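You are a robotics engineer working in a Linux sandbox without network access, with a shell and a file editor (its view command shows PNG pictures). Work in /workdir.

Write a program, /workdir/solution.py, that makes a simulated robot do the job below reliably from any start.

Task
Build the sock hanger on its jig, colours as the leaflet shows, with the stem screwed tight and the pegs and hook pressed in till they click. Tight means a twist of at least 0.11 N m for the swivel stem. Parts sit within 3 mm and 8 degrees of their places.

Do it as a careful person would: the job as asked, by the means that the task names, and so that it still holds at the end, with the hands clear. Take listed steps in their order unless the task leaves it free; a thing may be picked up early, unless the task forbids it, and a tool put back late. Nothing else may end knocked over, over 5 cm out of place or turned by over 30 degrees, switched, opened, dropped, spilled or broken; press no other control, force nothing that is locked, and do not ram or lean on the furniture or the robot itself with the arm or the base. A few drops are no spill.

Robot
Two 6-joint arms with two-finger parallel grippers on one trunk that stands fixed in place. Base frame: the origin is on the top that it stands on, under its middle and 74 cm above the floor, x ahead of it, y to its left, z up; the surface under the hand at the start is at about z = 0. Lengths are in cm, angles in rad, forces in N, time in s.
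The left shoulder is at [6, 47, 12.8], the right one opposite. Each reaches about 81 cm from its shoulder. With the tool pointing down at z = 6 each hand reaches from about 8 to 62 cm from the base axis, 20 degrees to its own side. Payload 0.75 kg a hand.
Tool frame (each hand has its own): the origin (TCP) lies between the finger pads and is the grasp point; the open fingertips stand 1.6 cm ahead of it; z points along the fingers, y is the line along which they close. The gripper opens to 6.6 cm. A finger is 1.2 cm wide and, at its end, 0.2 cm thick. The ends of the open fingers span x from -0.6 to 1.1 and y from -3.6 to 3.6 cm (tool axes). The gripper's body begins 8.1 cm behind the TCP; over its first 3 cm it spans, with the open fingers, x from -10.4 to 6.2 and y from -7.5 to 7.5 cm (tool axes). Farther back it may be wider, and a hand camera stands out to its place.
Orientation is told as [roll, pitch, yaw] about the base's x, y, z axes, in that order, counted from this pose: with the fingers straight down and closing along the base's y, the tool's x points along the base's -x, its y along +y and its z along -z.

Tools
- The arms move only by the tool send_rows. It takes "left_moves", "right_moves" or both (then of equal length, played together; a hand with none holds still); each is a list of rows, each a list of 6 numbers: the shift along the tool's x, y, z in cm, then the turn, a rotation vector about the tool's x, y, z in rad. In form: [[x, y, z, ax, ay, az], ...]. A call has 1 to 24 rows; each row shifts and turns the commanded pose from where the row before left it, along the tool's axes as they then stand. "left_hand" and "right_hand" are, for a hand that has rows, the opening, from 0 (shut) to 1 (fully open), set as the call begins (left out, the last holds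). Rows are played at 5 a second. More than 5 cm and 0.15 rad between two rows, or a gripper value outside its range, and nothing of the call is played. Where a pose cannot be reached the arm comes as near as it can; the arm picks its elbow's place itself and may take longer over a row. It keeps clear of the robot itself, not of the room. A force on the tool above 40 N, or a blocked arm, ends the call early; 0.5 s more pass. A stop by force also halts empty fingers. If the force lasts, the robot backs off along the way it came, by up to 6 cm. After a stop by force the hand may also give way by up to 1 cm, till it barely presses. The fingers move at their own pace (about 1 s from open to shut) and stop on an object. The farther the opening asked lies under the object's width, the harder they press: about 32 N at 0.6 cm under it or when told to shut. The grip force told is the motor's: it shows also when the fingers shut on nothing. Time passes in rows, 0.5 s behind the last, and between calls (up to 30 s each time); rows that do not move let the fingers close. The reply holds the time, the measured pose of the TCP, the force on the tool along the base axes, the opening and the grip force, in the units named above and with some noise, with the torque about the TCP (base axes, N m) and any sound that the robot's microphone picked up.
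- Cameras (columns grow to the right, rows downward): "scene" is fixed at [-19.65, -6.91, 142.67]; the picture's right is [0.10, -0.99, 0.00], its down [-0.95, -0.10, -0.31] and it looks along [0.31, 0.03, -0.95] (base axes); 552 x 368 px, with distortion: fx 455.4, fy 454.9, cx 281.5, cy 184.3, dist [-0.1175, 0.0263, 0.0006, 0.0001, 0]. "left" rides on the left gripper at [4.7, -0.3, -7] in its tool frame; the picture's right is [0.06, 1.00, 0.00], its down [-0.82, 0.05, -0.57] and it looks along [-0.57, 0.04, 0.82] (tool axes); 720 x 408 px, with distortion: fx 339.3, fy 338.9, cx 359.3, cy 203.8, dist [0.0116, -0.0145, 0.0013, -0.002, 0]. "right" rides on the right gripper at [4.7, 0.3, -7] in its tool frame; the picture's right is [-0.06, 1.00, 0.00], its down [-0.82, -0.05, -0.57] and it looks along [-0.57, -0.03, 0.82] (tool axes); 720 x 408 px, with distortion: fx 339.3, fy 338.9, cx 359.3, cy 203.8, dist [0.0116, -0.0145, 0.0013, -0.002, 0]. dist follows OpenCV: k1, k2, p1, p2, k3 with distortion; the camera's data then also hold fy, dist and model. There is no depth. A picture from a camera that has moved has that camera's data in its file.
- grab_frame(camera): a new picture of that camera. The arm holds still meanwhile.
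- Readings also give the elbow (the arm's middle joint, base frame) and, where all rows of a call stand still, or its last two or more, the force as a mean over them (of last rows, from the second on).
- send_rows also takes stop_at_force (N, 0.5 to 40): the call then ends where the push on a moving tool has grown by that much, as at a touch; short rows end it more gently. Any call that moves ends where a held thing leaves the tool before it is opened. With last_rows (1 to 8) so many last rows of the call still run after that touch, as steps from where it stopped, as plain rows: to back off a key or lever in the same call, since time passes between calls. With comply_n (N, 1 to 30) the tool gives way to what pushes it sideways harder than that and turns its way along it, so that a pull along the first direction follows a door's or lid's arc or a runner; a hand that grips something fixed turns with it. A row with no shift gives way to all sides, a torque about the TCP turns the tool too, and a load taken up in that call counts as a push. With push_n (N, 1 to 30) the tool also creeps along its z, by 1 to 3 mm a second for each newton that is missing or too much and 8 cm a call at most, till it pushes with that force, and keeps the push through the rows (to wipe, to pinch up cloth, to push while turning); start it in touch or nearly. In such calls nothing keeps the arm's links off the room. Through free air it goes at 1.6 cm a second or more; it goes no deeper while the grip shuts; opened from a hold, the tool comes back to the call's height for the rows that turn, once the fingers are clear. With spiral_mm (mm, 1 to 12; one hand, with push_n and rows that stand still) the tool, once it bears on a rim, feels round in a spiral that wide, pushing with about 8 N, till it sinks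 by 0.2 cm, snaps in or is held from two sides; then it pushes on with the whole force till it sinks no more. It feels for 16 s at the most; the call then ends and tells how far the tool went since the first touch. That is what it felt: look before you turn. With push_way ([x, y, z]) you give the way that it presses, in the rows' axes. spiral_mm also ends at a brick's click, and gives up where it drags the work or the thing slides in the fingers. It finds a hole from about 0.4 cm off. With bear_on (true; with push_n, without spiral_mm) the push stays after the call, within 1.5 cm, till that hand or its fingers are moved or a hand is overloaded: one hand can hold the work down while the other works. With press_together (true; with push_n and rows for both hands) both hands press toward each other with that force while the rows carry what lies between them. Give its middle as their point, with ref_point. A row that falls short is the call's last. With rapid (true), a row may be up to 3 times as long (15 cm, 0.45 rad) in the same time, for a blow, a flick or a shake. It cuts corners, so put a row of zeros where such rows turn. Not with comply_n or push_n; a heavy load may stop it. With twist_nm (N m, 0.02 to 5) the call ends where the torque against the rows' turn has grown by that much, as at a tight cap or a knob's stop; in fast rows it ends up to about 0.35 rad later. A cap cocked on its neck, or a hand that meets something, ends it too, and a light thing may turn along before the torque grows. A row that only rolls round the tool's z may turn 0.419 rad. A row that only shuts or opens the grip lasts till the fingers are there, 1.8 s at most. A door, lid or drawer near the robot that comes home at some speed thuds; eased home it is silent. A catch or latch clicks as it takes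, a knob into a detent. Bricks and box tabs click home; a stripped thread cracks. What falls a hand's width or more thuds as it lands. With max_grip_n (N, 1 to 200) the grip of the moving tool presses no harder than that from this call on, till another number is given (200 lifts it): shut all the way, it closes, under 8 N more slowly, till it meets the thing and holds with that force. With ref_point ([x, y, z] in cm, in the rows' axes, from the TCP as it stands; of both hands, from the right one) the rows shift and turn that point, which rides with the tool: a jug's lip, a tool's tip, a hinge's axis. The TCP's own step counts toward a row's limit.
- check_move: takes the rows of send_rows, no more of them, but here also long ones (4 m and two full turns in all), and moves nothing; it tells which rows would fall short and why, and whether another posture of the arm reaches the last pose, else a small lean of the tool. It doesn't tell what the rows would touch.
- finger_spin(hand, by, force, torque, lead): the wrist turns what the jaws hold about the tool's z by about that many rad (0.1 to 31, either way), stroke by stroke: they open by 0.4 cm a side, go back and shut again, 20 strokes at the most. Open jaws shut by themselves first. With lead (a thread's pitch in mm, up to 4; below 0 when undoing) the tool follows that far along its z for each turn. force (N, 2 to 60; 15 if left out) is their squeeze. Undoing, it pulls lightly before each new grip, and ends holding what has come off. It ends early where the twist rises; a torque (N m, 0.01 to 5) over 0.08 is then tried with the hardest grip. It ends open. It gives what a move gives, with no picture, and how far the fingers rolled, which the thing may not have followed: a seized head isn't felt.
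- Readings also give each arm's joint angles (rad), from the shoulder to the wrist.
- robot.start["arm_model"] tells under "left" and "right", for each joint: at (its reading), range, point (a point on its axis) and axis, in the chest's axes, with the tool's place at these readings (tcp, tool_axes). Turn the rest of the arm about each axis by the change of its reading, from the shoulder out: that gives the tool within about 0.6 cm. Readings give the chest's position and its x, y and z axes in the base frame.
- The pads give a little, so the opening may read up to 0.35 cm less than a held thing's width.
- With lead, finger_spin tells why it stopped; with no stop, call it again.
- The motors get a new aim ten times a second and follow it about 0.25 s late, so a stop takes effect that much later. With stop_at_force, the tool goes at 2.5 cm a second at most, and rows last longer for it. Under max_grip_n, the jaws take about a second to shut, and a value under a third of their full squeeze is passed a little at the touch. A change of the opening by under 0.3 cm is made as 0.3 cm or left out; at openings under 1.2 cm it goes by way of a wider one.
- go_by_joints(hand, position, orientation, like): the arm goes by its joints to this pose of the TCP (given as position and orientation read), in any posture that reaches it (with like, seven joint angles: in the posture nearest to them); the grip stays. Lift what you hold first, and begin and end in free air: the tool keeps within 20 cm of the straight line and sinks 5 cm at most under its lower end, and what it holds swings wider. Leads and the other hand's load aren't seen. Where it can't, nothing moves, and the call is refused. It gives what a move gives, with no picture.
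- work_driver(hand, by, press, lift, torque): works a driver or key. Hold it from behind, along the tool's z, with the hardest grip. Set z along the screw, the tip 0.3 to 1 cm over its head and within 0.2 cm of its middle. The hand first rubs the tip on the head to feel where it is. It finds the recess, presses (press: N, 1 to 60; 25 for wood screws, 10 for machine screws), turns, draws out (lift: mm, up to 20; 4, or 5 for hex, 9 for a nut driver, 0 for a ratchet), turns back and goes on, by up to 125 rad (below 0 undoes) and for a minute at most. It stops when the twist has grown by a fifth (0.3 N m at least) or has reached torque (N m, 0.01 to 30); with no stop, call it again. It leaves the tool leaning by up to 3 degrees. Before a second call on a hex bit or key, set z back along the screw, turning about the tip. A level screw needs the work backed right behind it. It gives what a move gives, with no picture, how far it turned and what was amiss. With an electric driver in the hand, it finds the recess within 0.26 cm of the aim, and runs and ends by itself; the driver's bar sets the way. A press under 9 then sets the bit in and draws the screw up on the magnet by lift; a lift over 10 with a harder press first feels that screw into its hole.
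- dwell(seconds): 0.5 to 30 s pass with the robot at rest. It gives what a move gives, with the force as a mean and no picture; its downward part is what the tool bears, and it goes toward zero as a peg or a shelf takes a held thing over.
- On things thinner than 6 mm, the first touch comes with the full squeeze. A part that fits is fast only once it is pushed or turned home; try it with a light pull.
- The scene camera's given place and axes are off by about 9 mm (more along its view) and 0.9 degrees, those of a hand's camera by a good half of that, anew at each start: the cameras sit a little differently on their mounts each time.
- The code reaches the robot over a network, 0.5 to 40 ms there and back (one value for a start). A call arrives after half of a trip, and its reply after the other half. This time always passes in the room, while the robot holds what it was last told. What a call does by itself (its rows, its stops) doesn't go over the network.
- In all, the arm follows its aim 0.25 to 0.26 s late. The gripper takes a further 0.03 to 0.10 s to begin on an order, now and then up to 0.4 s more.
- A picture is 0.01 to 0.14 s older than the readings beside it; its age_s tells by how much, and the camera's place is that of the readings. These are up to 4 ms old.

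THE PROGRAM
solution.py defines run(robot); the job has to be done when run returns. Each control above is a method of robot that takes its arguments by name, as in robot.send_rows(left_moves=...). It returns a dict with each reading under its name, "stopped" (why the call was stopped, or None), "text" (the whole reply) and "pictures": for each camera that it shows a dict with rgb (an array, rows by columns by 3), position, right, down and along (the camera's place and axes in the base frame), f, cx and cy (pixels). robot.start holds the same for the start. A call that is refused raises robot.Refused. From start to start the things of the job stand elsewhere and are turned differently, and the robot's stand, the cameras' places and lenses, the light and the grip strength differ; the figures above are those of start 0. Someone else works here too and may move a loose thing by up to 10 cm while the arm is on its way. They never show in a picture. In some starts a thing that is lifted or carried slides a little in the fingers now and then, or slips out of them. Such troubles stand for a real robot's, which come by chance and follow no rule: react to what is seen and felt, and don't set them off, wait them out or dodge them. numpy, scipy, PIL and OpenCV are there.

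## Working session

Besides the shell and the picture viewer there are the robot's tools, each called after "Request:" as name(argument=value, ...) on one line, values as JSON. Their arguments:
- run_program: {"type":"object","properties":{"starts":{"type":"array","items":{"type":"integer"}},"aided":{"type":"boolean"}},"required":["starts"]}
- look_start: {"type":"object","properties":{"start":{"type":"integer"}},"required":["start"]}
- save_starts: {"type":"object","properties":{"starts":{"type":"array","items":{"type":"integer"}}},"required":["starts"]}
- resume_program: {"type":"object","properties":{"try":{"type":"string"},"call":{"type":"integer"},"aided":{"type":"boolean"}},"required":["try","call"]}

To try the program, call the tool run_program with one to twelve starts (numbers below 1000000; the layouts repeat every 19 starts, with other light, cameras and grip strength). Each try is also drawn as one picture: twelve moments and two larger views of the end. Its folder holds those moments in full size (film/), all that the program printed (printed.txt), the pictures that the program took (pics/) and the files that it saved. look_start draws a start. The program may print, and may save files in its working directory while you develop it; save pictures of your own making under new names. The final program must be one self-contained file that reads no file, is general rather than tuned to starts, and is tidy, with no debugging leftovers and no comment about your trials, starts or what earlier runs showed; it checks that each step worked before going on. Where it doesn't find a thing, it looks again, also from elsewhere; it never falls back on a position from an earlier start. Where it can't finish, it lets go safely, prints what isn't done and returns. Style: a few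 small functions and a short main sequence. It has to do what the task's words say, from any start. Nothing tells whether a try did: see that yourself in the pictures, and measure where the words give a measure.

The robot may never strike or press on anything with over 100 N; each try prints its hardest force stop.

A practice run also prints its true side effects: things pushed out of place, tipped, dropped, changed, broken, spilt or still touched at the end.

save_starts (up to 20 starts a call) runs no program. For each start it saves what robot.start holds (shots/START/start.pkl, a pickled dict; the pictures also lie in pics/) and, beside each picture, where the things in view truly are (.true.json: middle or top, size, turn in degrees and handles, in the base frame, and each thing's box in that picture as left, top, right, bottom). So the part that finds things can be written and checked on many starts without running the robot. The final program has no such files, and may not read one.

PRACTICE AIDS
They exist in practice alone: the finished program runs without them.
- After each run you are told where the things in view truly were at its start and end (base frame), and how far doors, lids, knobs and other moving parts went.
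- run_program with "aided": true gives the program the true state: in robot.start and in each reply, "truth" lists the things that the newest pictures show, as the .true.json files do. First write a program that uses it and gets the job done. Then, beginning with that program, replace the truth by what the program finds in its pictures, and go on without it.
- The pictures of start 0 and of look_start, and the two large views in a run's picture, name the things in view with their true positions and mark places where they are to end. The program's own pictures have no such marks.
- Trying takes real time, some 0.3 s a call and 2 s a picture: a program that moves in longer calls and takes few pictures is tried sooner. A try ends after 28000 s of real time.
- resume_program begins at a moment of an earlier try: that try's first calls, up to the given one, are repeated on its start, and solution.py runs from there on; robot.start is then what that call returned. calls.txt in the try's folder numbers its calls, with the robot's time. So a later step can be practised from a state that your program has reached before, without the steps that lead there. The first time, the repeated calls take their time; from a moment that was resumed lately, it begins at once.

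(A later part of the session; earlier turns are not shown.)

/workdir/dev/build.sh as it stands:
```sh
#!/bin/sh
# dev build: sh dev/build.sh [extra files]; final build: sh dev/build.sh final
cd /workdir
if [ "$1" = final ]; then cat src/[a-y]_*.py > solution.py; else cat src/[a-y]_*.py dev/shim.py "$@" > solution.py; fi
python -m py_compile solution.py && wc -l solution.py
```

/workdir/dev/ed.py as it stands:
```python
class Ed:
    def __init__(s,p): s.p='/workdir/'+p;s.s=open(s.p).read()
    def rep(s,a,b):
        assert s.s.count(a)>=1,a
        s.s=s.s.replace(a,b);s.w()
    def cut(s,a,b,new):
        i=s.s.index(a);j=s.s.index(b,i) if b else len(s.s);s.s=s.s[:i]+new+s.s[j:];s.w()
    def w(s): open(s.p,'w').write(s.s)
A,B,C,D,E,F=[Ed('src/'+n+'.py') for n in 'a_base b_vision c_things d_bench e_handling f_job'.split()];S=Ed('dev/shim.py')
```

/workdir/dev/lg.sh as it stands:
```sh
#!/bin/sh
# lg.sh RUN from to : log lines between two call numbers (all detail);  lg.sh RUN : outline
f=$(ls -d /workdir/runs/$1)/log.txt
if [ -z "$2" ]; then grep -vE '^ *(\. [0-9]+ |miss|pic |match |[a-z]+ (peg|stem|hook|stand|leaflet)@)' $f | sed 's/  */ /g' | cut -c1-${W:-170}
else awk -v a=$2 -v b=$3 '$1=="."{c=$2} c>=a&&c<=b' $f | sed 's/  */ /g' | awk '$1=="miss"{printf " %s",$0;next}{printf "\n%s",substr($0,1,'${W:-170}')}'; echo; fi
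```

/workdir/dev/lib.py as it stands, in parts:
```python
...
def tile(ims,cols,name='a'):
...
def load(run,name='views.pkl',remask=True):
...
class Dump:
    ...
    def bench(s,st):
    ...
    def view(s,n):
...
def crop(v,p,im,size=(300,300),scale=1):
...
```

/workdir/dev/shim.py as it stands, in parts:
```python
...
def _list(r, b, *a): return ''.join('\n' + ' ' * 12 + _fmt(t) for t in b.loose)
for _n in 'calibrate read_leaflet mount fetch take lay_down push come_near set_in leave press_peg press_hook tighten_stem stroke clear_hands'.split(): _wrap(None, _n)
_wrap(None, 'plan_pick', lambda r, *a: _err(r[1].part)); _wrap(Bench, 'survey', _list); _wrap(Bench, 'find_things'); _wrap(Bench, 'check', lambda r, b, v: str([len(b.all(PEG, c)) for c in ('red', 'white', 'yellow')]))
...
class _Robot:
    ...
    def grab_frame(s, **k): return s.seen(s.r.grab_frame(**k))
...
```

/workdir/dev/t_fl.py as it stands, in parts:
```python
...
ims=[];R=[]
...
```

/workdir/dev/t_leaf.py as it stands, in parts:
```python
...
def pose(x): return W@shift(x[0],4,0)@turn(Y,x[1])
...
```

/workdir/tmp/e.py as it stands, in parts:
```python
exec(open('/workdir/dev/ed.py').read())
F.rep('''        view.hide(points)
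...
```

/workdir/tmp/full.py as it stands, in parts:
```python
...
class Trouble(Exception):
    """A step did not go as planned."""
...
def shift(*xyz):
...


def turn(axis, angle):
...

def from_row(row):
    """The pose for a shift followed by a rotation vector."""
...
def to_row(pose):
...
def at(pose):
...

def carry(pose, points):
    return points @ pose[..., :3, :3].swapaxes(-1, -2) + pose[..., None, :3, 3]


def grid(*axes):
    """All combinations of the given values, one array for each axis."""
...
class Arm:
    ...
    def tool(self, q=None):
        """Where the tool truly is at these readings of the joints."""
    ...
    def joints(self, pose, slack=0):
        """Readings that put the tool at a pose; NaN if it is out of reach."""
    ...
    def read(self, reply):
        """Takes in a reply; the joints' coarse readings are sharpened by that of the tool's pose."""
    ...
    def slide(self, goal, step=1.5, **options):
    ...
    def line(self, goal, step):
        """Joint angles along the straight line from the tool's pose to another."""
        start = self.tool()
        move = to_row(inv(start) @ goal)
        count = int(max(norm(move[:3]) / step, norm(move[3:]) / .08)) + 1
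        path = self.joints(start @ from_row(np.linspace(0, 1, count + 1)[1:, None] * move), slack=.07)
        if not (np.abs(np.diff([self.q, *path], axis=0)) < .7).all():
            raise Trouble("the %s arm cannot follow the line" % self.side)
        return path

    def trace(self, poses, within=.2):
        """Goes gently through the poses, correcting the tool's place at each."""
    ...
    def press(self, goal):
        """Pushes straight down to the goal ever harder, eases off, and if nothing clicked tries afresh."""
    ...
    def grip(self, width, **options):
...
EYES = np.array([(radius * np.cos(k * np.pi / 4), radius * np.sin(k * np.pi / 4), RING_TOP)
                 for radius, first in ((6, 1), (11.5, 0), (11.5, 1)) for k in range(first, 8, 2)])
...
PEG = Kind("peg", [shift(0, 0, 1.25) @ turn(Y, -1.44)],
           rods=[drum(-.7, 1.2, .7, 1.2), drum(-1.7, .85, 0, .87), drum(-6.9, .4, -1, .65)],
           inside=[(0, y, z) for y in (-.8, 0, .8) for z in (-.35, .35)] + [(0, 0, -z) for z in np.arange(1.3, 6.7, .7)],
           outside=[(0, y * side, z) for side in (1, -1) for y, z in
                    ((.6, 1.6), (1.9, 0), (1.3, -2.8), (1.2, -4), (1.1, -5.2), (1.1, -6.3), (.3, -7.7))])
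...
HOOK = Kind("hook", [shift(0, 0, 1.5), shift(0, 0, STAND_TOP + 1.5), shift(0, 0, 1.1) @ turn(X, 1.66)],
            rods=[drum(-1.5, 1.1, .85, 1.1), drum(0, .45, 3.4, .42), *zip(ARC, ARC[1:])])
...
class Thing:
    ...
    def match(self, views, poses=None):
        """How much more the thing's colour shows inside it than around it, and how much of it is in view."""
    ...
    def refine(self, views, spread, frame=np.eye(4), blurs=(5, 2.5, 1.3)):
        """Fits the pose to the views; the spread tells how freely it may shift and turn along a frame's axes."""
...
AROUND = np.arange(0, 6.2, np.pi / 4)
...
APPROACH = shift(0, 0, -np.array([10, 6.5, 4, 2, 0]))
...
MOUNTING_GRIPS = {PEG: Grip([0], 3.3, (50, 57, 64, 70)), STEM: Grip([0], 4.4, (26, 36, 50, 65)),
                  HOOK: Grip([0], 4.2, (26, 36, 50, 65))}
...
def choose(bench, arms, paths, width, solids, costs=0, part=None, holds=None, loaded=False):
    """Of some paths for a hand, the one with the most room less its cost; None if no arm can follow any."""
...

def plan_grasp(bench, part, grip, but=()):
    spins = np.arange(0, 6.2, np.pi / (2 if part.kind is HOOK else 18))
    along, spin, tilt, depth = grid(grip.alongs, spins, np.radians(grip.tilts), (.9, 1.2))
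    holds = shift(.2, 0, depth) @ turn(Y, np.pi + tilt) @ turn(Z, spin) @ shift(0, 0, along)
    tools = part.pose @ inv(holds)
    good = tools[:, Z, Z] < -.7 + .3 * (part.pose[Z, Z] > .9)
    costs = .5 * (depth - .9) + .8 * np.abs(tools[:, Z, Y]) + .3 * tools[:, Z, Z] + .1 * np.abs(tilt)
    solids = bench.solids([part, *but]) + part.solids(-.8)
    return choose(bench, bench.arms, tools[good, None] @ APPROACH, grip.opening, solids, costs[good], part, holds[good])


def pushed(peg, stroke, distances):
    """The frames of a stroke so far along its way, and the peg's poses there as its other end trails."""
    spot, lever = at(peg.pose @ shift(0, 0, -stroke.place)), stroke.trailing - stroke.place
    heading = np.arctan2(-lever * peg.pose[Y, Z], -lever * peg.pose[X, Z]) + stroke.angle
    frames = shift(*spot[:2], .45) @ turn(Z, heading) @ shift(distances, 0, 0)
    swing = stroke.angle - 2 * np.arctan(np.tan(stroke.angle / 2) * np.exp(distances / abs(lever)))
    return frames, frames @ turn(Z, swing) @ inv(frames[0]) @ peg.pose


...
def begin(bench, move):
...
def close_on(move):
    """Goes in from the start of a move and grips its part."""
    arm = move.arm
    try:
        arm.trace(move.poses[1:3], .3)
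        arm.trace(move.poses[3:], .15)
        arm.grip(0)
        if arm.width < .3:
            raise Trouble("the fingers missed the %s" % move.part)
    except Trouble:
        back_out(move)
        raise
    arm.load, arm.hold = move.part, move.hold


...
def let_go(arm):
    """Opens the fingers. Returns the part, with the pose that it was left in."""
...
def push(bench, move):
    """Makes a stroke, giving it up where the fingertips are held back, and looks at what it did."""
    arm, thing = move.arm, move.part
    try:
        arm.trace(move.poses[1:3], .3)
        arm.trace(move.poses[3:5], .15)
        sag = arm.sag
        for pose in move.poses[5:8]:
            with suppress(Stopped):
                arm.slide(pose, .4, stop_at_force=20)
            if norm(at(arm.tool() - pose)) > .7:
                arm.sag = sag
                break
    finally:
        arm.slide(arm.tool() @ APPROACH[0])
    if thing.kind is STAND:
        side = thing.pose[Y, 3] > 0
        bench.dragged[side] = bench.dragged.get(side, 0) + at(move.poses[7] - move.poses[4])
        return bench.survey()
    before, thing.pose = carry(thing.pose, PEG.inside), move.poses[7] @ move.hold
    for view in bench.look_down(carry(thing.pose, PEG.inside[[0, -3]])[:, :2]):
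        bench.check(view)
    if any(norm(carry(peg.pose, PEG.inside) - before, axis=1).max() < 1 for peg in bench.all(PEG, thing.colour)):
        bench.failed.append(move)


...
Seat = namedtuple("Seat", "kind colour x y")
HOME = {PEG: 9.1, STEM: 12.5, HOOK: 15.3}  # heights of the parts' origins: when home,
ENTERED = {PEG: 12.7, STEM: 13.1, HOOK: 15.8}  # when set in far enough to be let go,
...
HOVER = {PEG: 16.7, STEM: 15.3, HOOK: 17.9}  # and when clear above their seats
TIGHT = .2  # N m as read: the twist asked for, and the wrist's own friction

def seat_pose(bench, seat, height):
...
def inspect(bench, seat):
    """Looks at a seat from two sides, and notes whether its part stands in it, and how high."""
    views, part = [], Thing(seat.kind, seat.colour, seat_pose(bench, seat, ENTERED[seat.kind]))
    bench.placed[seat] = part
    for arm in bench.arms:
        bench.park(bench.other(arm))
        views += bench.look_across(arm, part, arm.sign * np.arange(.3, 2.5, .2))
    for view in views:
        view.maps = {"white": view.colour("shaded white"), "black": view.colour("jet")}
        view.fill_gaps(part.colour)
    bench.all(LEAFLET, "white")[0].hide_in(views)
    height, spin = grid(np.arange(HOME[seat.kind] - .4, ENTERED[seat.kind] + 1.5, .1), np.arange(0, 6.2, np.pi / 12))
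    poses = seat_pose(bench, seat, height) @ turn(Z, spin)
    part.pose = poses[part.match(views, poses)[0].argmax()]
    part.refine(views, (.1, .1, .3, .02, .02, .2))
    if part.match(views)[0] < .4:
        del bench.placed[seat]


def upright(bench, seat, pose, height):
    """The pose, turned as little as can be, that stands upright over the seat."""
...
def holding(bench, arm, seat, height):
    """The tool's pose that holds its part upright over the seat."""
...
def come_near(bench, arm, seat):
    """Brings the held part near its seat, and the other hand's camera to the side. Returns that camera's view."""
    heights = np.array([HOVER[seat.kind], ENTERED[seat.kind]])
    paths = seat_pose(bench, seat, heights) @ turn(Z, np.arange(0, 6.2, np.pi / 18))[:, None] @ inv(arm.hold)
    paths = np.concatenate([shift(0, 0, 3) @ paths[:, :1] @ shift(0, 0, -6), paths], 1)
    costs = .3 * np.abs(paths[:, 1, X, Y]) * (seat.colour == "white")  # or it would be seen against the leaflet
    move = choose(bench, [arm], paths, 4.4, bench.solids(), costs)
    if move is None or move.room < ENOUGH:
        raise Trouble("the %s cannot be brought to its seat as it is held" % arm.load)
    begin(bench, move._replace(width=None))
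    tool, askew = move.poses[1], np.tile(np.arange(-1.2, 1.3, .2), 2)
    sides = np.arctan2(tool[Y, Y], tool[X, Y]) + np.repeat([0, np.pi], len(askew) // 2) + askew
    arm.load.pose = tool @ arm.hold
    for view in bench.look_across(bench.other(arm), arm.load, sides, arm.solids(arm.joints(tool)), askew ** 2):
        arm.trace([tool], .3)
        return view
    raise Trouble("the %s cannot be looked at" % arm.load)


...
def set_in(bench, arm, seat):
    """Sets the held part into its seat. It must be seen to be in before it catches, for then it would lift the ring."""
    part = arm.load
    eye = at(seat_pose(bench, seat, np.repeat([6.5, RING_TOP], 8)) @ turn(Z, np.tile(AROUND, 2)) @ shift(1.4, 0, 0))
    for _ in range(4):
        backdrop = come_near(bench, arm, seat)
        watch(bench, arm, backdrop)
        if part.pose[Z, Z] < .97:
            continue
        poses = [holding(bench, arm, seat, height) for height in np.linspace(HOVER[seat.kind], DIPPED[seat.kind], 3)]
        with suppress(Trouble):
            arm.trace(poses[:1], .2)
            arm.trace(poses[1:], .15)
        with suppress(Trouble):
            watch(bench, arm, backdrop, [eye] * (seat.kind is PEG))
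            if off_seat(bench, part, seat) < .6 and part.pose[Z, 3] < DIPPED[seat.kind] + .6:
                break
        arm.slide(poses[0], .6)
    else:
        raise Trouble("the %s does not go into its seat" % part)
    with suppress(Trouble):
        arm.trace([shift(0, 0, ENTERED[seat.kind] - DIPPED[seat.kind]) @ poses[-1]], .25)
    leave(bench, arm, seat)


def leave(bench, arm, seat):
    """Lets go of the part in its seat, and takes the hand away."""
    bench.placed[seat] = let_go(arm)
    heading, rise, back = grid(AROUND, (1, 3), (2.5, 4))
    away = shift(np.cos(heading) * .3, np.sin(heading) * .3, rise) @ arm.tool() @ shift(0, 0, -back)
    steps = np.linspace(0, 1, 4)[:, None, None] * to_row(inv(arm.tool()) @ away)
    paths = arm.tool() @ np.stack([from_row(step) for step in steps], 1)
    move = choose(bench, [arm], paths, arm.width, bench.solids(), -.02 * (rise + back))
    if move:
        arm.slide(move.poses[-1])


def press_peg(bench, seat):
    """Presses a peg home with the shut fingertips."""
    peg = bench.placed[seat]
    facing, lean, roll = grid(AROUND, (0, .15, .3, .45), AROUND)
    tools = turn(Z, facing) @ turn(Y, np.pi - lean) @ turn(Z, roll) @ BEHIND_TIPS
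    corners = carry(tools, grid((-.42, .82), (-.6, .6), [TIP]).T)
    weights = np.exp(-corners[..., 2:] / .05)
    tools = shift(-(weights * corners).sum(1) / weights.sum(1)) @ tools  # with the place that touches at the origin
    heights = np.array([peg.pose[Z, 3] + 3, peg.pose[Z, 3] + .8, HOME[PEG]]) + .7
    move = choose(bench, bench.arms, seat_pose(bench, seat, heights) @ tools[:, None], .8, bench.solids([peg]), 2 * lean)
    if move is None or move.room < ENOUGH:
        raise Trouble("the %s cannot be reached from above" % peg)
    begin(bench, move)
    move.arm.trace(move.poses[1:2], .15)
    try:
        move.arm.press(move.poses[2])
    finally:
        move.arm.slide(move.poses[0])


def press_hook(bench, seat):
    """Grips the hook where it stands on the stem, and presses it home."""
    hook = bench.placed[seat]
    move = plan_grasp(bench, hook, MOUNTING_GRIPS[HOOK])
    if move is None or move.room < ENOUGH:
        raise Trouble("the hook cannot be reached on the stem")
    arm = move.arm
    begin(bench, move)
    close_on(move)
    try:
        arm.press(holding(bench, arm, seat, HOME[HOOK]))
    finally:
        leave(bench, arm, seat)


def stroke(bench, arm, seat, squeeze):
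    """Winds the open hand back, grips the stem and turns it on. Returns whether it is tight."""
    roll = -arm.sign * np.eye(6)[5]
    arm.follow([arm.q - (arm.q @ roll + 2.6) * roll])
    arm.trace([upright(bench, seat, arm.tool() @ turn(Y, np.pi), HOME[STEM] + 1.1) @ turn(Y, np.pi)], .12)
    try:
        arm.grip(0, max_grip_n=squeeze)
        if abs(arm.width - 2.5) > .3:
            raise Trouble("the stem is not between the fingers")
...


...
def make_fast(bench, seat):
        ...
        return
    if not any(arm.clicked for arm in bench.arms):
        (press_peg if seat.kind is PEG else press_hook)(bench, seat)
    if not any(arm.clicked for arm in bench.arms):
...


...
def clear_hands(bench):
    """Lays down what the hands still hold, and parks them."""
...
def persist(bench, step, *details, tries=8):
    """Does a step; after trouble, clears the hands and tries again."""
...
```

```bash
cd /workdir && sh dev/build.sh; W=200 sh dev/lg.sh 042_start66 274 290; cat > tmp/t.py <<'E'
exec(open('/workdir/dev/lib.py').read())
D_=Dump('042_start66');ims=[]
for k,e in enumerate(D_.ev):
    if e['name']=='inspect' and len(ims)<6:
        for n in (e['view'],e['view']+1):
            v=D_.view(n);print(k,n,[(t['centre'],t['tilt'],t['yaw']) for t in v.truth if 'peg' in t['name'] and np.hypot(t['centre'][0]-40,t['centre'][1]+9)<3])
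            ims.append(crop(v,np.array([40.2,-9.4,10]),v.rgb[...,::-1],(400,400),1.5))
tile(ims,3)
E
python tmp/t.py
```

```text
1653 solution.py

 . 274 492.6 r 15 [40.19 -9.62 11.39] F [1.1, 0.2, 2.1] Tz 0.04 w 0.9 0.0 q [-0.07 1.42 -2.31] 
 . 275 493.5 r 2 [40.16 -9.67 10.88] F [0.3, 0.1, 2.5] Tz -0.02 w 0.9 0.2 q [-0.08 1.42 -2.31] 
 . 276 494.6 r 3 [40.2 -9.68 10.92] F [-1.6, -1.1, -0.2] Tz -0.02 w 0.9 0.1 q [-0.08 1.42 -2.31] 
 . 277 495.9 r 4 [40.37 -9.5 11.39] F [0.2, -0.4, -2.2] Tz 0.0 w 0.9 0.1 q [-0.08 1.43 -2.31]   miss [0.23 0.04 0.01]
 . 278 497.0 r 3 [40.29 -9.47 11.37] F [4.3, 4.9, -0.2] Tz 0.01 w 0.9 0.0 q [-0.07 1.42 -2.31]   miss [ 0.16 0.06 -0.01]
 . 279 498.1 r 3 [40.2 -9.61 11.24] F [5.5, 4.9, 0.5] Tz 0.0 w 0.9 0.1 q [-0.07 1.42 -2.31]   miss [ 0.06 -0.08 -0.14]
 . 280 499.2 r 3 [40.15 -9.65 11.28] F [-0.4, -2.2, -1.8] Tz 0.02 w 0.9 0.1 q [-0.07 1.42 -2.31]   miss [ 0.02 -0.12 -0.1 ]
 . 281 500.4 r 3 [40.17 -9.62 11.39] F [-0.6, -2.4, -2.2] Tz 0.04 w 0.9 0.1 q [-0.07 1.42 -2.31]   miss [ 0.03 -0.08 0.01]
 . 282 501.1 r 1 [40.12 -9.62 11.4 ] F [-1.9, -1.7, -0.2] Tz -0.03 w 0.9 0.2 q [-0.07 1.42 -2.31] 
 . 283 502.0 r 2 [40.03 -9.72 11.04] F [0.6, -0.2, 1.7] Tz -0.03 w 0.9 0.0 q [-0.07 1.42 -2.31] 
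 . 284 502.9 r 2 [ 40.09 -10.01 10.54] F [1.7, -0.7, 3.3] Tz -0.03 w 0.86 0.0 q [-0.08 1.42 -2.31] 
 . 285 504.0 r 3 [ 40.09 -10.02 10.55] F [-0.7, -0.2, 0.7] Tz 0.02 w 0.9 0.1 q [-0.08 1.42 -2.31] 
 . 286 505.7 r 6 [39.99 -9.65 18.03] F [-1.2, -2.9, -2.4] Tz -0.03 w 0.9 0.1 q [-0.07 1.63 -2.31]   miss [-0.14 -0.11 0.02]
!! mount Trouble('the red peg did not click')
> clear_hands call 286 ev 72
 . 287 go_by_joints
 . 288 511.8 r 24 [ 35.56 -40.22 34.48] F [3.3, 1.3, 3.6] Tz 0.02 w 0.9 0.2 q [-0.01 1.7 -0.27] 
 . 289 513.1 r 4 [ 33.06 -42.93 35.29] F [2.3, 0.2, 2.1] Tz 0.02 w 0.9 0.2 q [ 0. 1.71 -0. ] 
 . 290 go_by_joints
> mount red peg(4.2,-4.2) call 290 ev 73
 > inspect red peg(4.2,-4.2) call 290 ev 74
74 62 [([39.2, -9.2, 9.3], 36, -90.0)]
74 63 [([39.2, -9.2, 9.3], 36, -90.0)]
83 114 [([39.2, -9.2, 9.3], 36, -90.0)]
83 115 [([39.2, -9.2, 9.3], 36, -90.0)]
92 166 [([39.2, -9.2, 9.3], 36, -90.0)]
92 167 [([39.2, -9.2, 9.3], 36, -90.0)]
```

View /workdir/tmp/a.png

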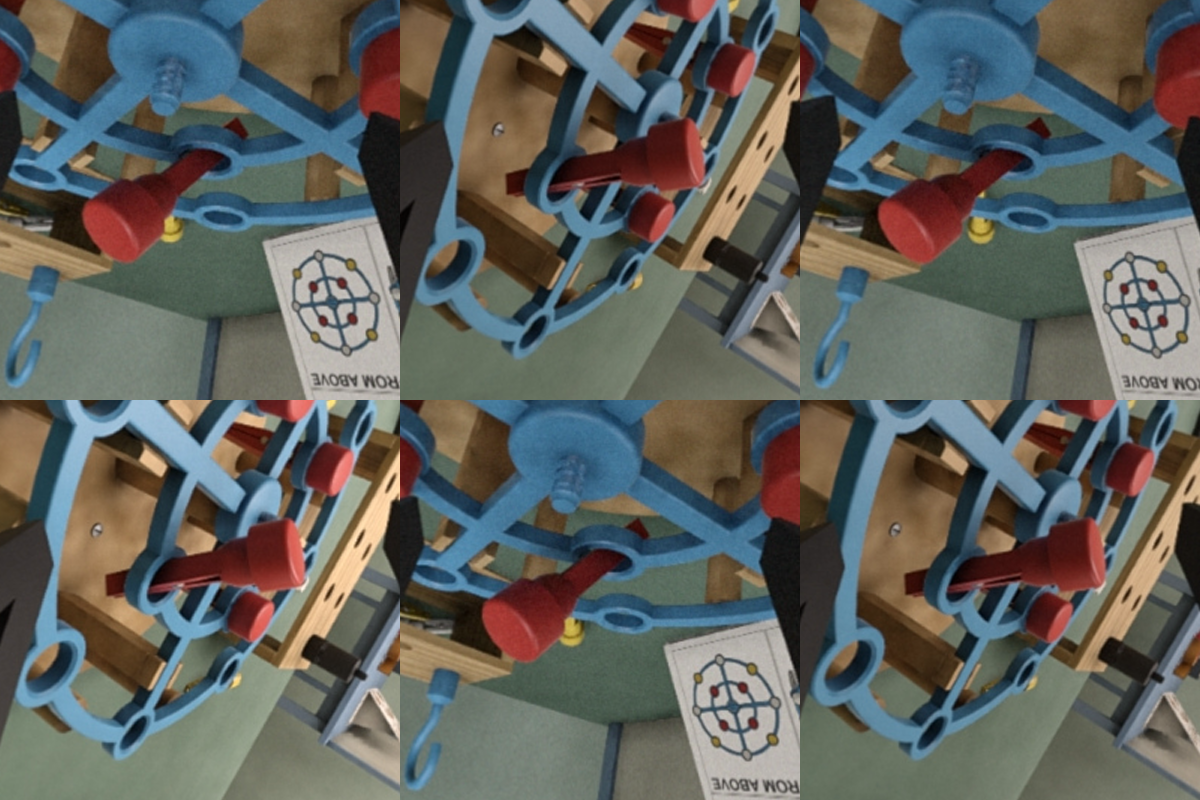

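```bash
cd /workdir && cat > dev/p1.py <<'E'
def probe(b, robot):
    arm = b.arms[1]; seat = Seat(PEG, 'red', *EYES[3][:2])
    def see():
        p = robot.grab_frame(camera='left')
        return min(p['truth'], key=lambda t: np.hypot(t['centre'][0] - 40.2, t['centre'][1] + 9.2))
    base = arm.tool(); c = seat_pose(b, seat, 0)
    for deg in np.arange(-2, 52, 2.):
        P = c @ turn(Z, np.radians(deg)) @ inv(c) @ base
        with suppress(Trouble): arm.trace([P], .25)
        arm.grip(3.3)
        arm.slide(P @ shift(0, .8, 0), .3)
        t = see(); print('y%d t%d z%.1f' % (t['yaw'], t['tilt'], t['centre'][2]), end='; ')
        arm.slide(P, .3); arm.grip(0)
E
python dev/mkprobe.py 042_start66 69 dev/p1.py; cat > tmp/t.py <<'E'
exec(open('/workdir/dev/lib.py').read())
R=[]
for run in sys.argv[1:]:
    D_=Dump(run)
    for e,E_ in enumerate(D_.ev):
        if E_['name']!='leave' or 'peg' not in E_['args'][2] or D_.ev[e-1]['name']!='watch': continue
        b=D_.bench(e);k=E_['args'][1]=='right';a=b.arms[k];P=a.tool()@a.hold
        v=D_.d['views'][E_['view']-1];T=[t for t in v['truth'] if t['name'].endswith('peg')];G=[t for t in v['truth'] if t['name'].endswith('ring')]
        if not T or not G: continue
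        t=min(T,key=lambda t:norm(np.array(t['centre'])-at(P@shift(0,0,-3.1))));L=inv(b.ring)@P
        R.append((t['yaw']-G[0]['yaw']-np.degrees(np.arctan2(L[1,0],L[0,0]))+45)%90-45)
print(np.histogram(R,np.arange(-45,46,2)))
E
OMP_NUM_THREADS=1 python tmp/t.py $(cd runs; ls -d 042_* 040_*)
```

```text
(array([ 0,  0,  0,  1,  0,  0,  1,  1,  0,  0,  4,  1,  0,  0,  1,  1,  4,  7, 16, 11,  9, 21, 75, 22, 10, 12, 16, 13,  3,  1,  3,  1,  0,  0,  3,  1,  1,  0,  0,  0,  0,  0,  0,  1,  0]), array([-45, -43, -41, -39, -37, -35, -33, -31, -29, -27, -25, -23, -21, -19, -17, -15, -13, -11,  -9,  -7,  -5,  -3,  -1,   1,   3,   5,   7,   9,  11,  13,  15,  17,  19,  21,  23,  25,  27,  29,
        31,  33,  35,  37,  39,  41,  43,  45]))
```

Request:
resume_program(try="042_start66", call=264, aided=true)

```text
start 66: the program ran to its end; ended at 640 s after 162 calls; force stops 0; side effects: none; picture: runs/050_start66/film.png
truly, at the start (base frame, cm): hanging peg middle [35.9, 33.3, 0.9], turned 34.0 degrees; hanging peg middle [24.9, -44.9, 0.8], turned -49.0 degrees; hanging peg middle [38.0, 16.6, 1.0], turned 69.0 degrees; hanging peg middle [44.1, -46.2, 0.8], turned 41.0 degrees; hanging peg middle [39.6, -44.3, 0.8], turned -23.0 degrees; hanging peg middle [49.5, 22.6, 0.8], turned -72.0 degrees; hanging peg middle [50.8, -30.5, 0.8], turned 125.0 degrees; hanging peg middle [23.3, 13.2, 0.8], turned 123.0 degrees; hanging peg middle [20.7, 32.5, 0.8], turned 2.0 degrees; hanging peg middle [29.9, -46.6, 0.8], turned -34.0 degrees; hanging peg middle [42.0, 12.3, 0.8], turned -160.0 degrees; hanging peg middle [18.9, -34.1, 0.8], turned -36.0 degrees; swivel stem middle [41.3, 23.4, 10.5], turned -89.0 degrees; swivel hook middle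 [43.7, -36.4, 12.1], turned -95.0 degrees; peg stand middle [35.4, -35.7, 4.3], turned -95.0 degrees; hanger ring middle [36.0, -5.0, 8.9], turned -90.0 degrees
truly, at the end (base frame, cm): hanging peg middle [35.9, 33.3, 0.9], turned 34.0 degrees; hanging peg middle [24.9, -44.9, 0.8], turned -49.0 degrees; hanging peg middle [38.0, 16.6, 1.0], turned 69.0 degrees; hanging peg middle [44.1, -46.2, 0.8], turned 41.0 degrees; hanging peg middle [49.5, 22.6, 0.8], turned -72.0 degrees; hanging peg middle [50.8, -30.5, 0.8], turned 125.0 degrees; hanging peg middle [23.3, 13.2, 0.8], turned 123.0 degrees; hanging peg middle [31.9, -9.2, 6.0], turned 87.0 degrees; hanging peg middle [40.3, -9.2, 8.0], turned -92.0 degrees; hanging peg middle [31.8, -0.7, 6.0], turned 170.0 degrees; hanging peg middle [40.4, -0.7, 6.1], turned -107.0 degrees; swivel stem middle [41.3, 23.4, 10.5], turned -89.0 degrees; swivel hook middle [43.7, -36.4, 12.1], turned -95.0 degrees; hanger ring middle [36.0, -5.0, 8.9], turned -90.0 degrees; peg stand middle [35.4, -35.7, 4.3], turned -95.0 degrees; leaflet middle [71.3, -9.2, 13.3], turned -92.0 degrees
y-94 t16 z9.4; y-92 t21 z8.1; y-93 t25 z8.0; y-92 t28 z8.0; y-92 t28 z8.0; y-92 t31 z8.0; y-92 t31 z8.0; y-92 t31 z8.0; y-92 t31 z8.0; y-92 t31 z8.0; y-92 t31 z8.0; y-92 t31 z8.0; y-92 t31 z8.0; y-92 t31 z8.0; y-92 t31 z8.0; y-92 t31 z8.0; y-92 t31 z8.0; y-92 t31 z8.0; y-92 t31 z8.0; y-92 t31 z8.0; y-92 t31 z8.0; y-92 t31 z8.0; y-92 t31 z8.0; y-92 t31 z8.0; y-92 t31 z8.0; y-92 t31 z8.0; y-92 t31 z8.0; calls 162 pics 0 real 114 cpu 2
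```

```bash
cd /workdir && python - <<'E'
exec(open('dev/ed.py').read())
A.rep('''def carry(pose, points):''','''def between(start, goal, count):
    """So many poses on the straight way from one pose to another, the goal last."""
    return start @ from_row(np.linspace(0, 1, count + 1)[1:, None] * to_row(inv(start) @ goal))


def carry(pose, points):''')
A.rep('''        start = self.tool()
        move = to_row(inv(start) @ goal)
''','''        move = to_row(inv(self.tool()) @ goal)
''')
A.rep("self.joints(start @ from_row(np.linspace(0, 1, count + 1)[1:, None] * move), slack=.07)","self.joints(between(self.tool(), goal, count), slack=.07)")
E.cut('def plan_grasp','def pushed','''def plan_grasp(bench, part, grip, but=(), later=np.zeros((0, 4, 4))):
    """A move that grips a part, and can then take it through some later poses."""
    spins = np.arange(0, 6.2, np.pi / (2 if part.kind is HOOK else 18))
    along, spin, tilt, depth = grid(grip.alongs, spins, np.radians(grip.tilts), (.9, 1.2))
    holds = shift(.2, 0, depth) @ turn(Y, np.pi + tilt) @ turn(Z, spin) @ shift(0, 0, along)
    tools = part.pose @ inv(holds)
    good = tools[:, Z, Z] < -.7 + .3 * (part.pose[Z, Z] > .9)
    costs = .5 * (depth - .9) + .8 * np.abs(tools[:, Z, Y]) + .3 * tools[:, Z, Z] + .1 * np.abs(tilt)
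    paths = np.concatenate([tools[good, None] @ APPROACH, later @ inv(holds[good, None])], 1)
    solids = bench.solids([part, *but]) + part.solids(-.8)
    return choose(bench, bench.arms, paths, grip.opening, solids, costs[good], part, holds[good])


''')
E.rep("        arm.trace(move.poses[3:], .15)\n        arm.grip(0)","        arm.trace(move.poses[3:5], .15)\n        arm.grip(0)")
F.rep('''    height, spin = grid(np.arange(HOME[seat.kind] - .4, ENTERED[seat.kind] + 1.5, .1), np.arange(0, 6.2, np.pi / 12))
    poses = seat_pose(bench, seat, height) @ turn(Z, spin)
    part.pose = poses[part.match(views, poses)[0].argmax()]
    part.refine(views, (.1, .1, .3, .02, .02, .2))
''','''    heights, turns = np.arange(HOME[seat.kind] - .4, ENTERED[seat.kind] + 1.5, .1), np.arange(0, 6.2, np.pi / 12)
    height, side, lean, spin = grid(heights, turns, (0, .3, .45, .6) if seat.kind is PEG else [0], AROUND[:4])
    tipped = seat_pose(bench, seat, PIVOT) @ turn(Z, side) @ turn(Y, lean * (height > 10.5))
    poses = tipped @ turn(Z, spin) @ shift(0, 0, height - PIVOT)
    part.pose = poses[np.argmax(part.match(views, poses)[0] - .2 * lean)]
    part.refine(views, (.1, .1, .3, .02, .02, .2) if part.pose[Z, Z] > UPRIGHT else (.4, .4, .4, .1, .1, .2))
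''')
F.rep('''TIGHT = .2''','''PIVOT, UPRIGHT = 8.0, .97  # the height at which a peg may tip in its eye; the cosine of the most lean put up with
TIGHT = .2''')
F.rep("if part.pose[Z, Z] < .97:","if part.pose[Z, Z] < UPRIGHT:")
F.rep('''    paths = seat_pose(bench, seat, heights) @ turn(Z, np.arange(0, 6.2, np.pi / 18))[:, None] @ inv(arm.hold)
''','''    spins = np.arange(.5, 24) * np.pi / 12
    paths = seat_pose(bench, seat, heights) @ turn(Z, spins)[:, None] @ inv(arm.hold)
''')
F.rep('''against the leaflet
''','''against the leaflet
    costs += .07 * np.cos(8 * spins)  # a peg that stands square to the ring tips easily
''')
F.cut('def press_hook','def stroke(','''def grip_again(bench, part, goal):
    """Grips a part where it stands in its seat, so that it can be brought to a goal. Returns the move."""
    move = plan_grasp(bench, part, MOUNTING_GRIPS[part.kind], later=between(part.pose, goal, 3))
    if move is None or move.room < 0:
        raise Trouble("the %s cannot be reached in its seat" % part)
    begin(bench, move)
    close_on(move)
    return move


def stand_up(bench, seat):
    """Rights a peg that has tipped over in its eye, and turns it a little."""
    peg = bench.placed[seat]
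    height = PIVOT + norm(at(peg.pose - seat_pose(bench, seat, PIVOT)))
    move = grip_again(bench, peg, upright(bench, seat, peg.pose, height) @ turn(Z, .25))
    try:
        move.arm.trace(move.poses[5:], .2)
    finally:
        leave(bench, move.arm, seat)


def press_hook(bench, seat):
    """Grips the hook where it stands on the stem, and presses it home."""
    hook = bench.placed[seat]
    arm = grip_again(bench, hook, upright(bench, seat, hook.pose, HOME[HOOK])).arm
    try:
        arm.press(holding(bench, arm, seat, HOME[HOOK]))
    finally:
        leave(bench, arm, seat)


''')
F.rep('''    if not any(arm.clicked for arm in bench.arms):
        (press_peg''','''    if seat.kind is PEG and bench.placed[seat].pose[Z, Z] < UPRIGHT - .02:
        stand_up(bench, seat)
    if not any(arm.clicked for arm in bench.arms):
        (press_peg''')
S.rep("press_peg press_hook","press_peg stand_up press_hook")
E
cat dev/t_i5.py
```

```text
# replay inspect: t_i5.py RUN...
exec(open('/workdir/dev/lib.py').read())
import os
if os.environ.get('P'): exec(open(os.environ['P']).read())
MID={'peg':-3.1,'stem':-.6,'hook':3.2};ims=[];R={}
for run in sys.argv[1:]:
    D_=Dump(run)
    for e,E_ in enumerate(D_.ev):
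        if E_['name']!='inspect': continue
        s=E_['args'][1];col,rest=s.split();kind=KINDS[rest[:rest.index('(')]];x,y=map(float,rest[rest.index('(')+1:-1].split(','))
        if os.environ.get('C') and col not in os.environ['C']: continue
        b=D_.bench(e);seat=Seat(kind,col,x,y);b.placed={k:t for k,t in b.placed.items() if (k.kind,round(k.x,1),round(k.y,1))!=(kind,x,y)}
        V=[D_.view(n) for n in range(E_['view'],D_.ev[e+1]['view'] if e+1<len(D_.ev) else len(D_.d['views']))];it=iter(V)
        b.park=lambda *a:None;b.look_across=lambda *a:[v for v in [next(it,None)] if v];M=[];m0=Thing.match
        def mm(self,views,poses=None):
            r=m0(self,views,poses)
            if poses is None: M.append((r[0],self))
            return r
        Thing.match=mm;inspect(b,seat);Thing.match=m0;m,p=M[-1];c=at(p.pose@shift(0,0,MID[kind.name]))
        T=[t for v in V for t in D_.true(v,kind.name) if norm((t-at(seat_pose(b,seat,0)))[:2])<1]
        R.setdefault((col,bool(T)),[]).append((m,(T[0]-c)[2] if T else 0))
        if T or seat in b.placed:
            for v in V[:1]:
                cc=at(p.pose);im=crop(v,cc,draw(v,[p]),(200,250),1.4);k=np.dstack([v.colour(col)*v.clear]*3);k[v.clear==0]=(90,0,0);ims.append(np.hstack([im,crop(v,cc,k,(200,250),1.4)]))
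for k,r in R.items(): r=np.array(r);print(k,'match',np.sort(r[:,0]),'dz',np.sort(r[:,1]) if k[1] else '')
ims and tile(ims[:12],3)
```

```bash
cd /workdir && python - <<'E'
exec(open('dev/ed.py').read())
F.rep("pose[Z, Z] < UPRIGHT - .02:","pose[Z, Z] < UPRIGHT:")
T=Ed('dev/t_i5.py')
T.rep("<1]\n","<1.5]\n        if kind is PEG and (T or seat in b.placed or m>.25): print(run,e,col,'m %.2f tilt %.0f'%(m,np.degrees(np.arccos(p.pose[2,2]))),c,T[:1])\n")
T.rep("if T or seat in b.placed:","if kind is PEG and (T or seat in b.placed):")
E
time OMP_NUM_THREADS=1 python dev/t_i5.py $(cd runs; ls -d 042_* 040_* 03[5-9]_* | while read r; do [ -f $r/dump.pkl ] && echo $r; done) 2>&1 | cut -c1-400
```

```text
042_start66 74 red m 0.86 tilt 37 [39.33 -9.51  9.29] [array([39.29, -9.48,  9.3 ])]
042_start66 83 red m 0.86 tilt 36 [39.34 -9.53  9.32] [array([39.29, -9.48,  9.3 ])]
042_start66 92 red m 0.88 tilt 37 [39.35 -9.52  9.3 ] [array([39.29, -9.48,  9.3 ])]
042_start66 101 red m 0.86 tilt 36 [39.36 -9.54  9.31] [array([39.29, -9.48,  9.3 ])]
042_start66 110 red m 0.86 tilt 36 [39.35 -9.55  9.29] [array([39.29, -9.48,  9.3 ])]
042_start66 119 red m 0.86 tilt 37 [39.33 -9.5   9.3 ] [array([39.29, -9.48,  9.3 ])]
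042_start66 128 red m 0.88 tilt 36 [39.35 -9.57  9.3 ] [array([39.29, -9.48,  9.3 ])]
('white', False) match [-0.01 -0.    0.01  0.01  0.04  0.04  0.05  0.06  0.07  0.07  0.08  0.17] dz 
('black', True) match [0.61 0.64 0.76 0.78 0.79 0.79 0.79 0.8  0.81 0.81 0.81 0.83 0.86 0.86 0.86 0.87 0.88] dz [-0.07 -0.07 -0.06 -0.05 -0.04 -0.04 -0.    0.    0.02  0.03  0.03  0.03  0.05  0.07  0.1   0.1   0.12]
('red', False) match [0.   0.   0.   0.   0.   0.   0.   0.   0.   0.08 0.11 0.16 0.17 0.18 0.21] dz 
('yellow', False) match [-0.03  0.02  0.06  0.07  0.08  0.09  0.09  0.1   0.1   0.11  0.11  0.11  0.11  0.12  0.12  0.12  0.13  0.13  0.13  0.14  0.15  0.15  0.15  0.16  0.18  0.19] dz 
('red', True) match [0.86 0.86 0.86 0.86 0.86 0.88 0.88] dz [-0.02 -0.01 -0.    0.    0.    0.01  0.01]
('blue', False) match [0.04 0.05 0.05] dz 
real	0m22.:00s
user	0m22.065s
sys	0m1.001s
```

```bash
cd /workdir && cat > dev/p1.py <<'E'
def probe(b, robot):
    arm = b.arms[1]; seat = Seat(PEG, 'red', *EYES[3][:2])
    leave(b, arm, seat)
    b.survey = lambda: None
    persist(b, mount, seat, tries=3)
    clear_hands(b)
E
python dev/mkprobe.py 042_start66 69 dev/p1.py
```

```text
(no output)
```

Request:
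resume_program(try="042_start66", call=264, aided=true)

```text
start 66: the program ran to its end; ended at 585 s after 64 calls; force stops 0; side effects: none; picture: runs/051_start66/film.png
truly, at the start (base frame, cm): hanging peg middle [35.9, 33.3, 0.9], turned 34.0 degrees; hanging peg middle [24.9, -44.9, 0.8], turned -49.0 degrees; hanging peg middle [38.0, 16.6, 1.0], turned 69.0 degrees; hanging peg middle [44.1, -46.2, 0.8], turned 41.0 degrees; hanging peg middle [39.6, -44.3, 0.8], turned -23.0 degrees; hanging peg middle [49.5, 22.6, 0.8], turned -72.0 degrees; hanging peg middle [50.8, -30.5, 0.8], turned 125.0 degrees; hanging peg middle [23.3, 13.2, 0.8], turned 123.0 degrees; hanging peg middle [20.7, 32.5, 0.8], turned 2.0 degrees; hanging peg middle [29.9, -46.6, 0.8], turned -34.0 degrees; hanging peg middle [42.0, 12.3, 0.8], turned -160.0 degrees; hanging peg middle [18.9, -34.1, 0.8], turned -36.0 degrees; swivel stem middle [41.3, 23.4, 10.5], turned -89.0 degrees; swivel hook middle [43.7, -36.4, 12.1], turned -95.0 degrees; peg stand middle [35.4, -35.7, 4.3], turned -95.0 degrees; hanger ring middle [36.0, -5.0, 8.9], turned -90.0 degrees
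truly, at the end (base frame, cm): hanging peg middle [35.9, 33.3, 0.9], turned 34.0 degrees; hanging peg middle [24.9, -44.9, 0.8], turned -49.0 degrees; hanging peg middle [38.0, 16.6, 1.0], turned 69.0 degrees; hanging peg middle [44.1, -46.2, 0.8], turned 41.0 degrees; hanging peg middle [39.6, -44.2, 0.9], turned 27.0 degrees; hanging peg middle [49.5, 22.6, 0.8], turned -72.0 degrees; hanging peg middle [50.8, -30.5, 0.8], turned 125.0 degrees; hanging peg middle [23.3, 13.2, 0.8], turned 123.0 degrees; hanging peg middle [31.9, -9.2, 6.0], turned 87.0 degrees; hanging peg middle [36.9, -53.8, 0.9], turned 8.0 degrees; hanging peg middle [31.8, -0.7, 6.0], turned 170.0 degrees; hanging peg middle [40.4, -0.7, 6.1], turned -106.0 degrees; swivel stem middle [41.3, 23.4, 10.5], turned -89.0 degrees; swivel hook middle [43.7, -36.4, 12.1], turned -95.0 degrees; hanger ring middle [36.1, -4.9, 8.9], turned -90.0 degrees; peg stand middle [35.4, -35.7, 4.3], turned -95.0 degrees
Trouble: the red peg did not click
Trouble: the red peg did not click
Trouble: the part was not found
Traceback (most recent call last):
  File "solution.py", line 1678, in run
    try: _run(_Robot(robot))
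         ~~~~^^^^^^^^^^^^^^^
  File "solution.py", line 1694, in _run
    probe(b,robot)
    ~~~~~^^^^^^^^^
  File "solution.py", line 1699, in probe
    persist(b, mount, seat, tries=3)
    ~~~~~~~^^^^^^^^^^^^^^^^^^^^^^^^^
  File "solution.py", line 1572, in persist
    raise Trouble("given up after %d tries" % tries)
<run_path>.Trouble: given up after 3 tries

calls 64 pics 4 real 101 cpu 3
```

```bash
cd /workdir && W=230 sh dev/lg.sh 051_start66 22 60
```

```text
 . 22 506.1 r 3 [40.27 -9.98 10.69] F [-0.2, -0.6, -1.8] Tz -0.05 w 0.9 0.0 q [-0.08 1.41 -2.31] 
 . 23 507.4 r 4 [40.03 -9.42 11.14] F [0.8, 0.6, -2.1] Tz -0.03 w 0.9 0.0 q [-0.07 1.42 -2.31]   miss [-0.1 0.12 -0.03]
 . 24 508.6 r 3 [40.21 -9.51 11.23] F [3.5, 4.2, 0.5] Tz 0.03 w 0.9 0.0 q [-0.08 1.42 -2.31]   miss [0.08 0.02 0.06]
 . 25 510.3 r 6 [39.97 -9.64 18.46] F [-4.0, -4.9, -2.4] Tz 0.04 w 0.9 0.0 q [-0.07 1.64 -2.31]   miss [-0.16 -0.11 0.45]
!! mount Trouble('the red peg did not click')
> clear_hands call 25 ev 4
 . 26 go_by_joints
 . 27 516.3 r 24 [ 35.59 -40.31 34.08] F [2.6, 0.6, 2.3] Tz 0.02 w 0.9 0.2 q [-0.01 1.7 -0.27] 
 . 28 517.6 r 4 [ 33.03 -42.98 34.96] F [2.3, -0.7, 2.4] Tz 0.05 w 0.9 0.0 q [ 0. 1.71 -0.01] 
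 . 29 go_by_joints
> mount red peg(4.2,-4.2) call 29 ev 5
 > inspect red peg(4.2,-4.2) call 29 ev 6
 . 30 522.2 l 16 [35.29 -2.38 13.96] F [-3.2, 4.1, -0.3] Tz 0.02 w 6.59 0.1 q [ 0.21 0.91 -0.1 ] 
 pic 0 left call 31 [31.46 4.29 17.61]
 . 32 526.2 l 17 [34.27 43.05 35.03] F [1.5, -1.3, 1.1] Tz -0.04 w 6.59 0.2 q [ 0. 1.69 -0.01] 
 . 33 529.8 r 14 [ 39.09 -18.01 14.37] F [-1.0, -0.3, 0.5] Tz 0.0 w 6.59 0.0 q [ 0.82 1.43 -0.68] 
 pic 1 right call 34 [ 38.46 -26.02 17.86]
 match red peg 0.88 seen 1.00
 < inspect red peg@[37.5 -9.46 11.78][-0.59 0.01 0.8 ] TRUE-EST [0.05 0.02 0.01] tilt 36/36 cpu 0.7
 > stand_up red peg(4.2,-4.2) call 34 ev 7
 . 35 534.4 r 19 [ 38.43 -14.58 21.15] F [0.2, 0.4, -1.6] Tz -0.01 w 3.3 0.2 q [ 0.41 1.3 -2.13] 
 . 36 536.9 r 7 [ 37.93 -12.89 18.54] F [1.0, -0.3, 1.5] Tz 0.01 w 3.3 0.2 q [ 0.41 1.19 -2.14]   miss [-0.1 -0.02 0.2 ]
 . 37 538.7 r 6 [ 37.81 -11.85 16.24] F [1.3, 0.3, 1.2] Tz -0.03 w 3.3 0.1 q [ 0.41 1.12 -2.14]   miss [ 0.02 -0.16 0.1 ]
 . 38 540.3 r 5 [ 37.7 -10.79 14.4 ] F [0.4, 0.1, 1.2] Tz 0.0 w 3.3 0.0 q [ 0.42 1.07 -2.15]   miss [ 0.1 -0.04 0.01]
 . 39 541.8 r 5 [37.39 -9.74 12.5 ] F [0.0, -0.5, 1.1] Tz -0.04 w 3.3 0.1 q [ 0.43 1.02 -2.16]   miss [-0.02 0.07 -0.14]
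 . 40 543.0 r 2 [37.33 -9.74 12.41] F [-1.3, -2.5, 1.5] Tz -0.09 w 2.24 33.4 q [ 0.44 1.02 -2.16] 
 . 41 544.6 r 5 [38.35 -9.83 12.88] F [-5.3, -2.2, -0.3] Tz -0.03 w 2.24 33.1 q [ 0.5 1.32 -2.17]   miss [-0.21 -0.02 -0.08]
 . 42 545.7 r 3 [38.48 -9.79 12.94] F [-6.0, -4.5, -1.1] Tz -0.03 w 2.24 33.6 q [ 0.5 1.33 -2.17]   miss [-0.07 0.02 -0.02]
 . 43 547.2 r 5 [39.67 -9.66 13.12] F [-6.3, -4.0, -0.6] Tz 0.01 w 2.24 33.1 q [ 0.57 1.63 -2.13]   miss [-0.02 0.14 -0.12]
 . 44 548.7 r 5 [40.7 -9.61 13.36] F [-8.3, -4.7, -2.1] Tz 0.03 w 2.24 32.7 q [ 0.68 1.95 -2. ]   miss [-0.11 0.16 -0.12]
 . 45 549.8 r 3 [40.75 -9.66 13.29] F [4.5, 6.6, 0.7] Tz -0.04 w 2.24 32.5 q [ 0.69 1.95 -1.99]   miss [-0.06 0.11 -0.19]
 > leave right red peg(4.2,-4.2) call 45 ev 8
 . 46 551.0 r 2 [ 41.09 -10.04 13.33] F [-2.5, -0.4, -1.8] Tz -0.04 w 3.33 0.1 q [ 0.69 1.95 -1.99] 
 > press_peg red peg(4.2,-4.2) call 46 ev 9
 . 47 554.8 r 14 [40.31 -9.61 17.74] F [3.4, 3.2, 0.1] Tz 0.05 w 2.11 33.3 q [-0.07 1.64 -1.52] 
 . 48 556.4 r 5 [40.51 -9.46 15.82] F [4.6, 4.9, 1.3] Tz -0.04 w 2.11 33.4 q [-0.07 1.57 -1.52]   miss [ 0.31 -0.06 0.17]
 . 49 557.7 r 4 [40.34 -9.44 15.58] F [4.7, 6.3, 1.6] Tz 0.0 w 2.11 32.9 q [-0.08 1.56 -1.52]   miss [ 0.15 -0.04 -0.06]
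 . 50 558.9 r 3 [40.22 -9.46 15.49] F [4.6, 4.8, 1.0] Tz 0.03 w 2.11 33.4 q [-0.07 1.56 -1.52]   miss [ 0.03 -0.06 -0.16]
 > press right arr call 50 ev 10
 . 51 562.2 r 14 [40.17 -9.72 12.8 ] F [-2.7, -3.3, 16.2] Tz -0.15 w 2.11 33.0 q [-0.08 1.45 -1.52] 
 . 52 563.1 r 2 [40.16 -9.73 12.8 ] F [-2.3, -1.6, 18.5] Tz -0.17 w 2.11 32.7 q [-0.07 1.44 -1.52] 
 . 53 564.0 r 2 [40.17 -9.74 12.79] F [-2.3, -4.0, 21.9] Tz -0.21 w 2.11 33.1 q [-0.07 1.44 -1.52] 
 . 54 564.9 r 2 [40.17 -9.74 12.79] F [-3.3, -4.9, 23.2] Tz -0.16 w 2.11 32.9 q [-0.07 1.44 -1.52] 
 . 55 566.0 r 3 [40.13 -9.75 12.82] F [-1.5, -1.1, -1.1] Tz 0.01 w 2.11 32.9 q [-0.07 1.44 -1.52] 
 . 56 567.5 r 5 [40.31 -9.51 18.05] F [-3.4, -4.9, -1.1] Tz -0.05 w 2.11 33.3 q [-0.07 1.64 -1.52]   miss [ 0.12 -0.12 0.2 ]
!! mount Trouble('the red peg did not click')
> clear_hands call 56 ev 11
 . 57 go_by_joints
 . 58 573.0 r 21 [ 32.84 -42.72 34.7 ] F [1.9, 1.2, 1.1] Tz 0.05 w 2.11 33.5 q [ 0. 1.7 -0. ] 
 . 59 go_by_joints
> mount red peg(4.2,-4.2) call 59 ev 12
 > inspect red peg(4.2,-4.2) call 59 ev 13
 . 60 577.6 l 16 [36.02 -1.8 13.66] F [-3.3, 4.7, -1.2] Tz 0.01 w 6.59 0.0 q [ 0.22 0.89 -0.12] 
 pic 2 left call 61 [32.13 4.86 17.27]
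```

```bash
cd /workdir && python - <<'E'
exec(open('dev/ed.py').read())
F.cut('def leave','def press_peg','''def leave(bench, arm, seat):
    """Lets go of the part in its seat, and takes the hand away."""
    bench.placed[seat] = let_go(arm)
    heading, rise, back = grid(AROUND, (1, 3, 4), (0, 2.5, 4))
    goals = shift(np.cos(heading) * .3, np.sin(heading) * .3, rise) @ arm.tool() @ shift(0, 0, -back)
    paths = np.array([between(arm.tool(), goal, 3) for goal in goals[rise + back > 3]])
    move = choose(bench, [arm], paths, arm.width, bench.solids(), -.02 * (rise + back)[rise + back > 3])
    if move is None:
        raise Trouble("the hand cannot be drawn back from the %s" % bench.placed[seat])
    arm.slide(move.poses[-1])


''')
E
cat > tmp/t.py <<'E'
exec(open('/workdir/dev/lib.py').read())
R=[]
for run in sys.argv[1:]:
    D_=Dump(run)
    for e,E_ in enumerate(D_.ev):
        if E_['name']!='leave': continue
        b=D_.bench(e);a=b.arms[E_['args'][1]=='right'];a.width=MOUNTING_GRIPS[a.load.kind].opening;a.grip=lambda w:None
        a.slide=lambda g:R.append(tuple(np.round(np.r_[a.width,(inv(a.tool())@g)[2,3]+ (g-a.tool())[2,3]*0,(g-a.tool())[2,3]],0).tolist()))
        try: leave(b,a,Seat(PEG,'x',0,0))
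        except Trouble as t: print(run,e,t)
from collections import Counter
print(Counter(R))
E
OMP_NUM_THREADS=1 python tmp/t.py 051_start66 $(cd runs; ls -d 042_*)
```

```text
Counter({(3.0, -6.0, 6.0): 64, (3.0, -6.0, 5.0): 52, (4.0, -8.0, 8.0): 15, (4.0, -5.0, 5.0): 12, (3.0, -7.0, 7.0): 6, (3.0, -5.0, 5.0): 3, (3.0, -7.0, 6.0): 3, (3.0, -6.0, 7.0): 3, (3.0, -2.0, 4.0): 1, (4.0, -7.0, 7.0): 1, (3.0, -5.0, 6.0): 1, (4.0, -6.0, 6.0): 1, (4.0, -5.0, 4.0): 1})
```

```bash
cd /workdir && python dev/mkprobe.py 042_start66 69 dev/p1.py
```

```text
(no output)
```

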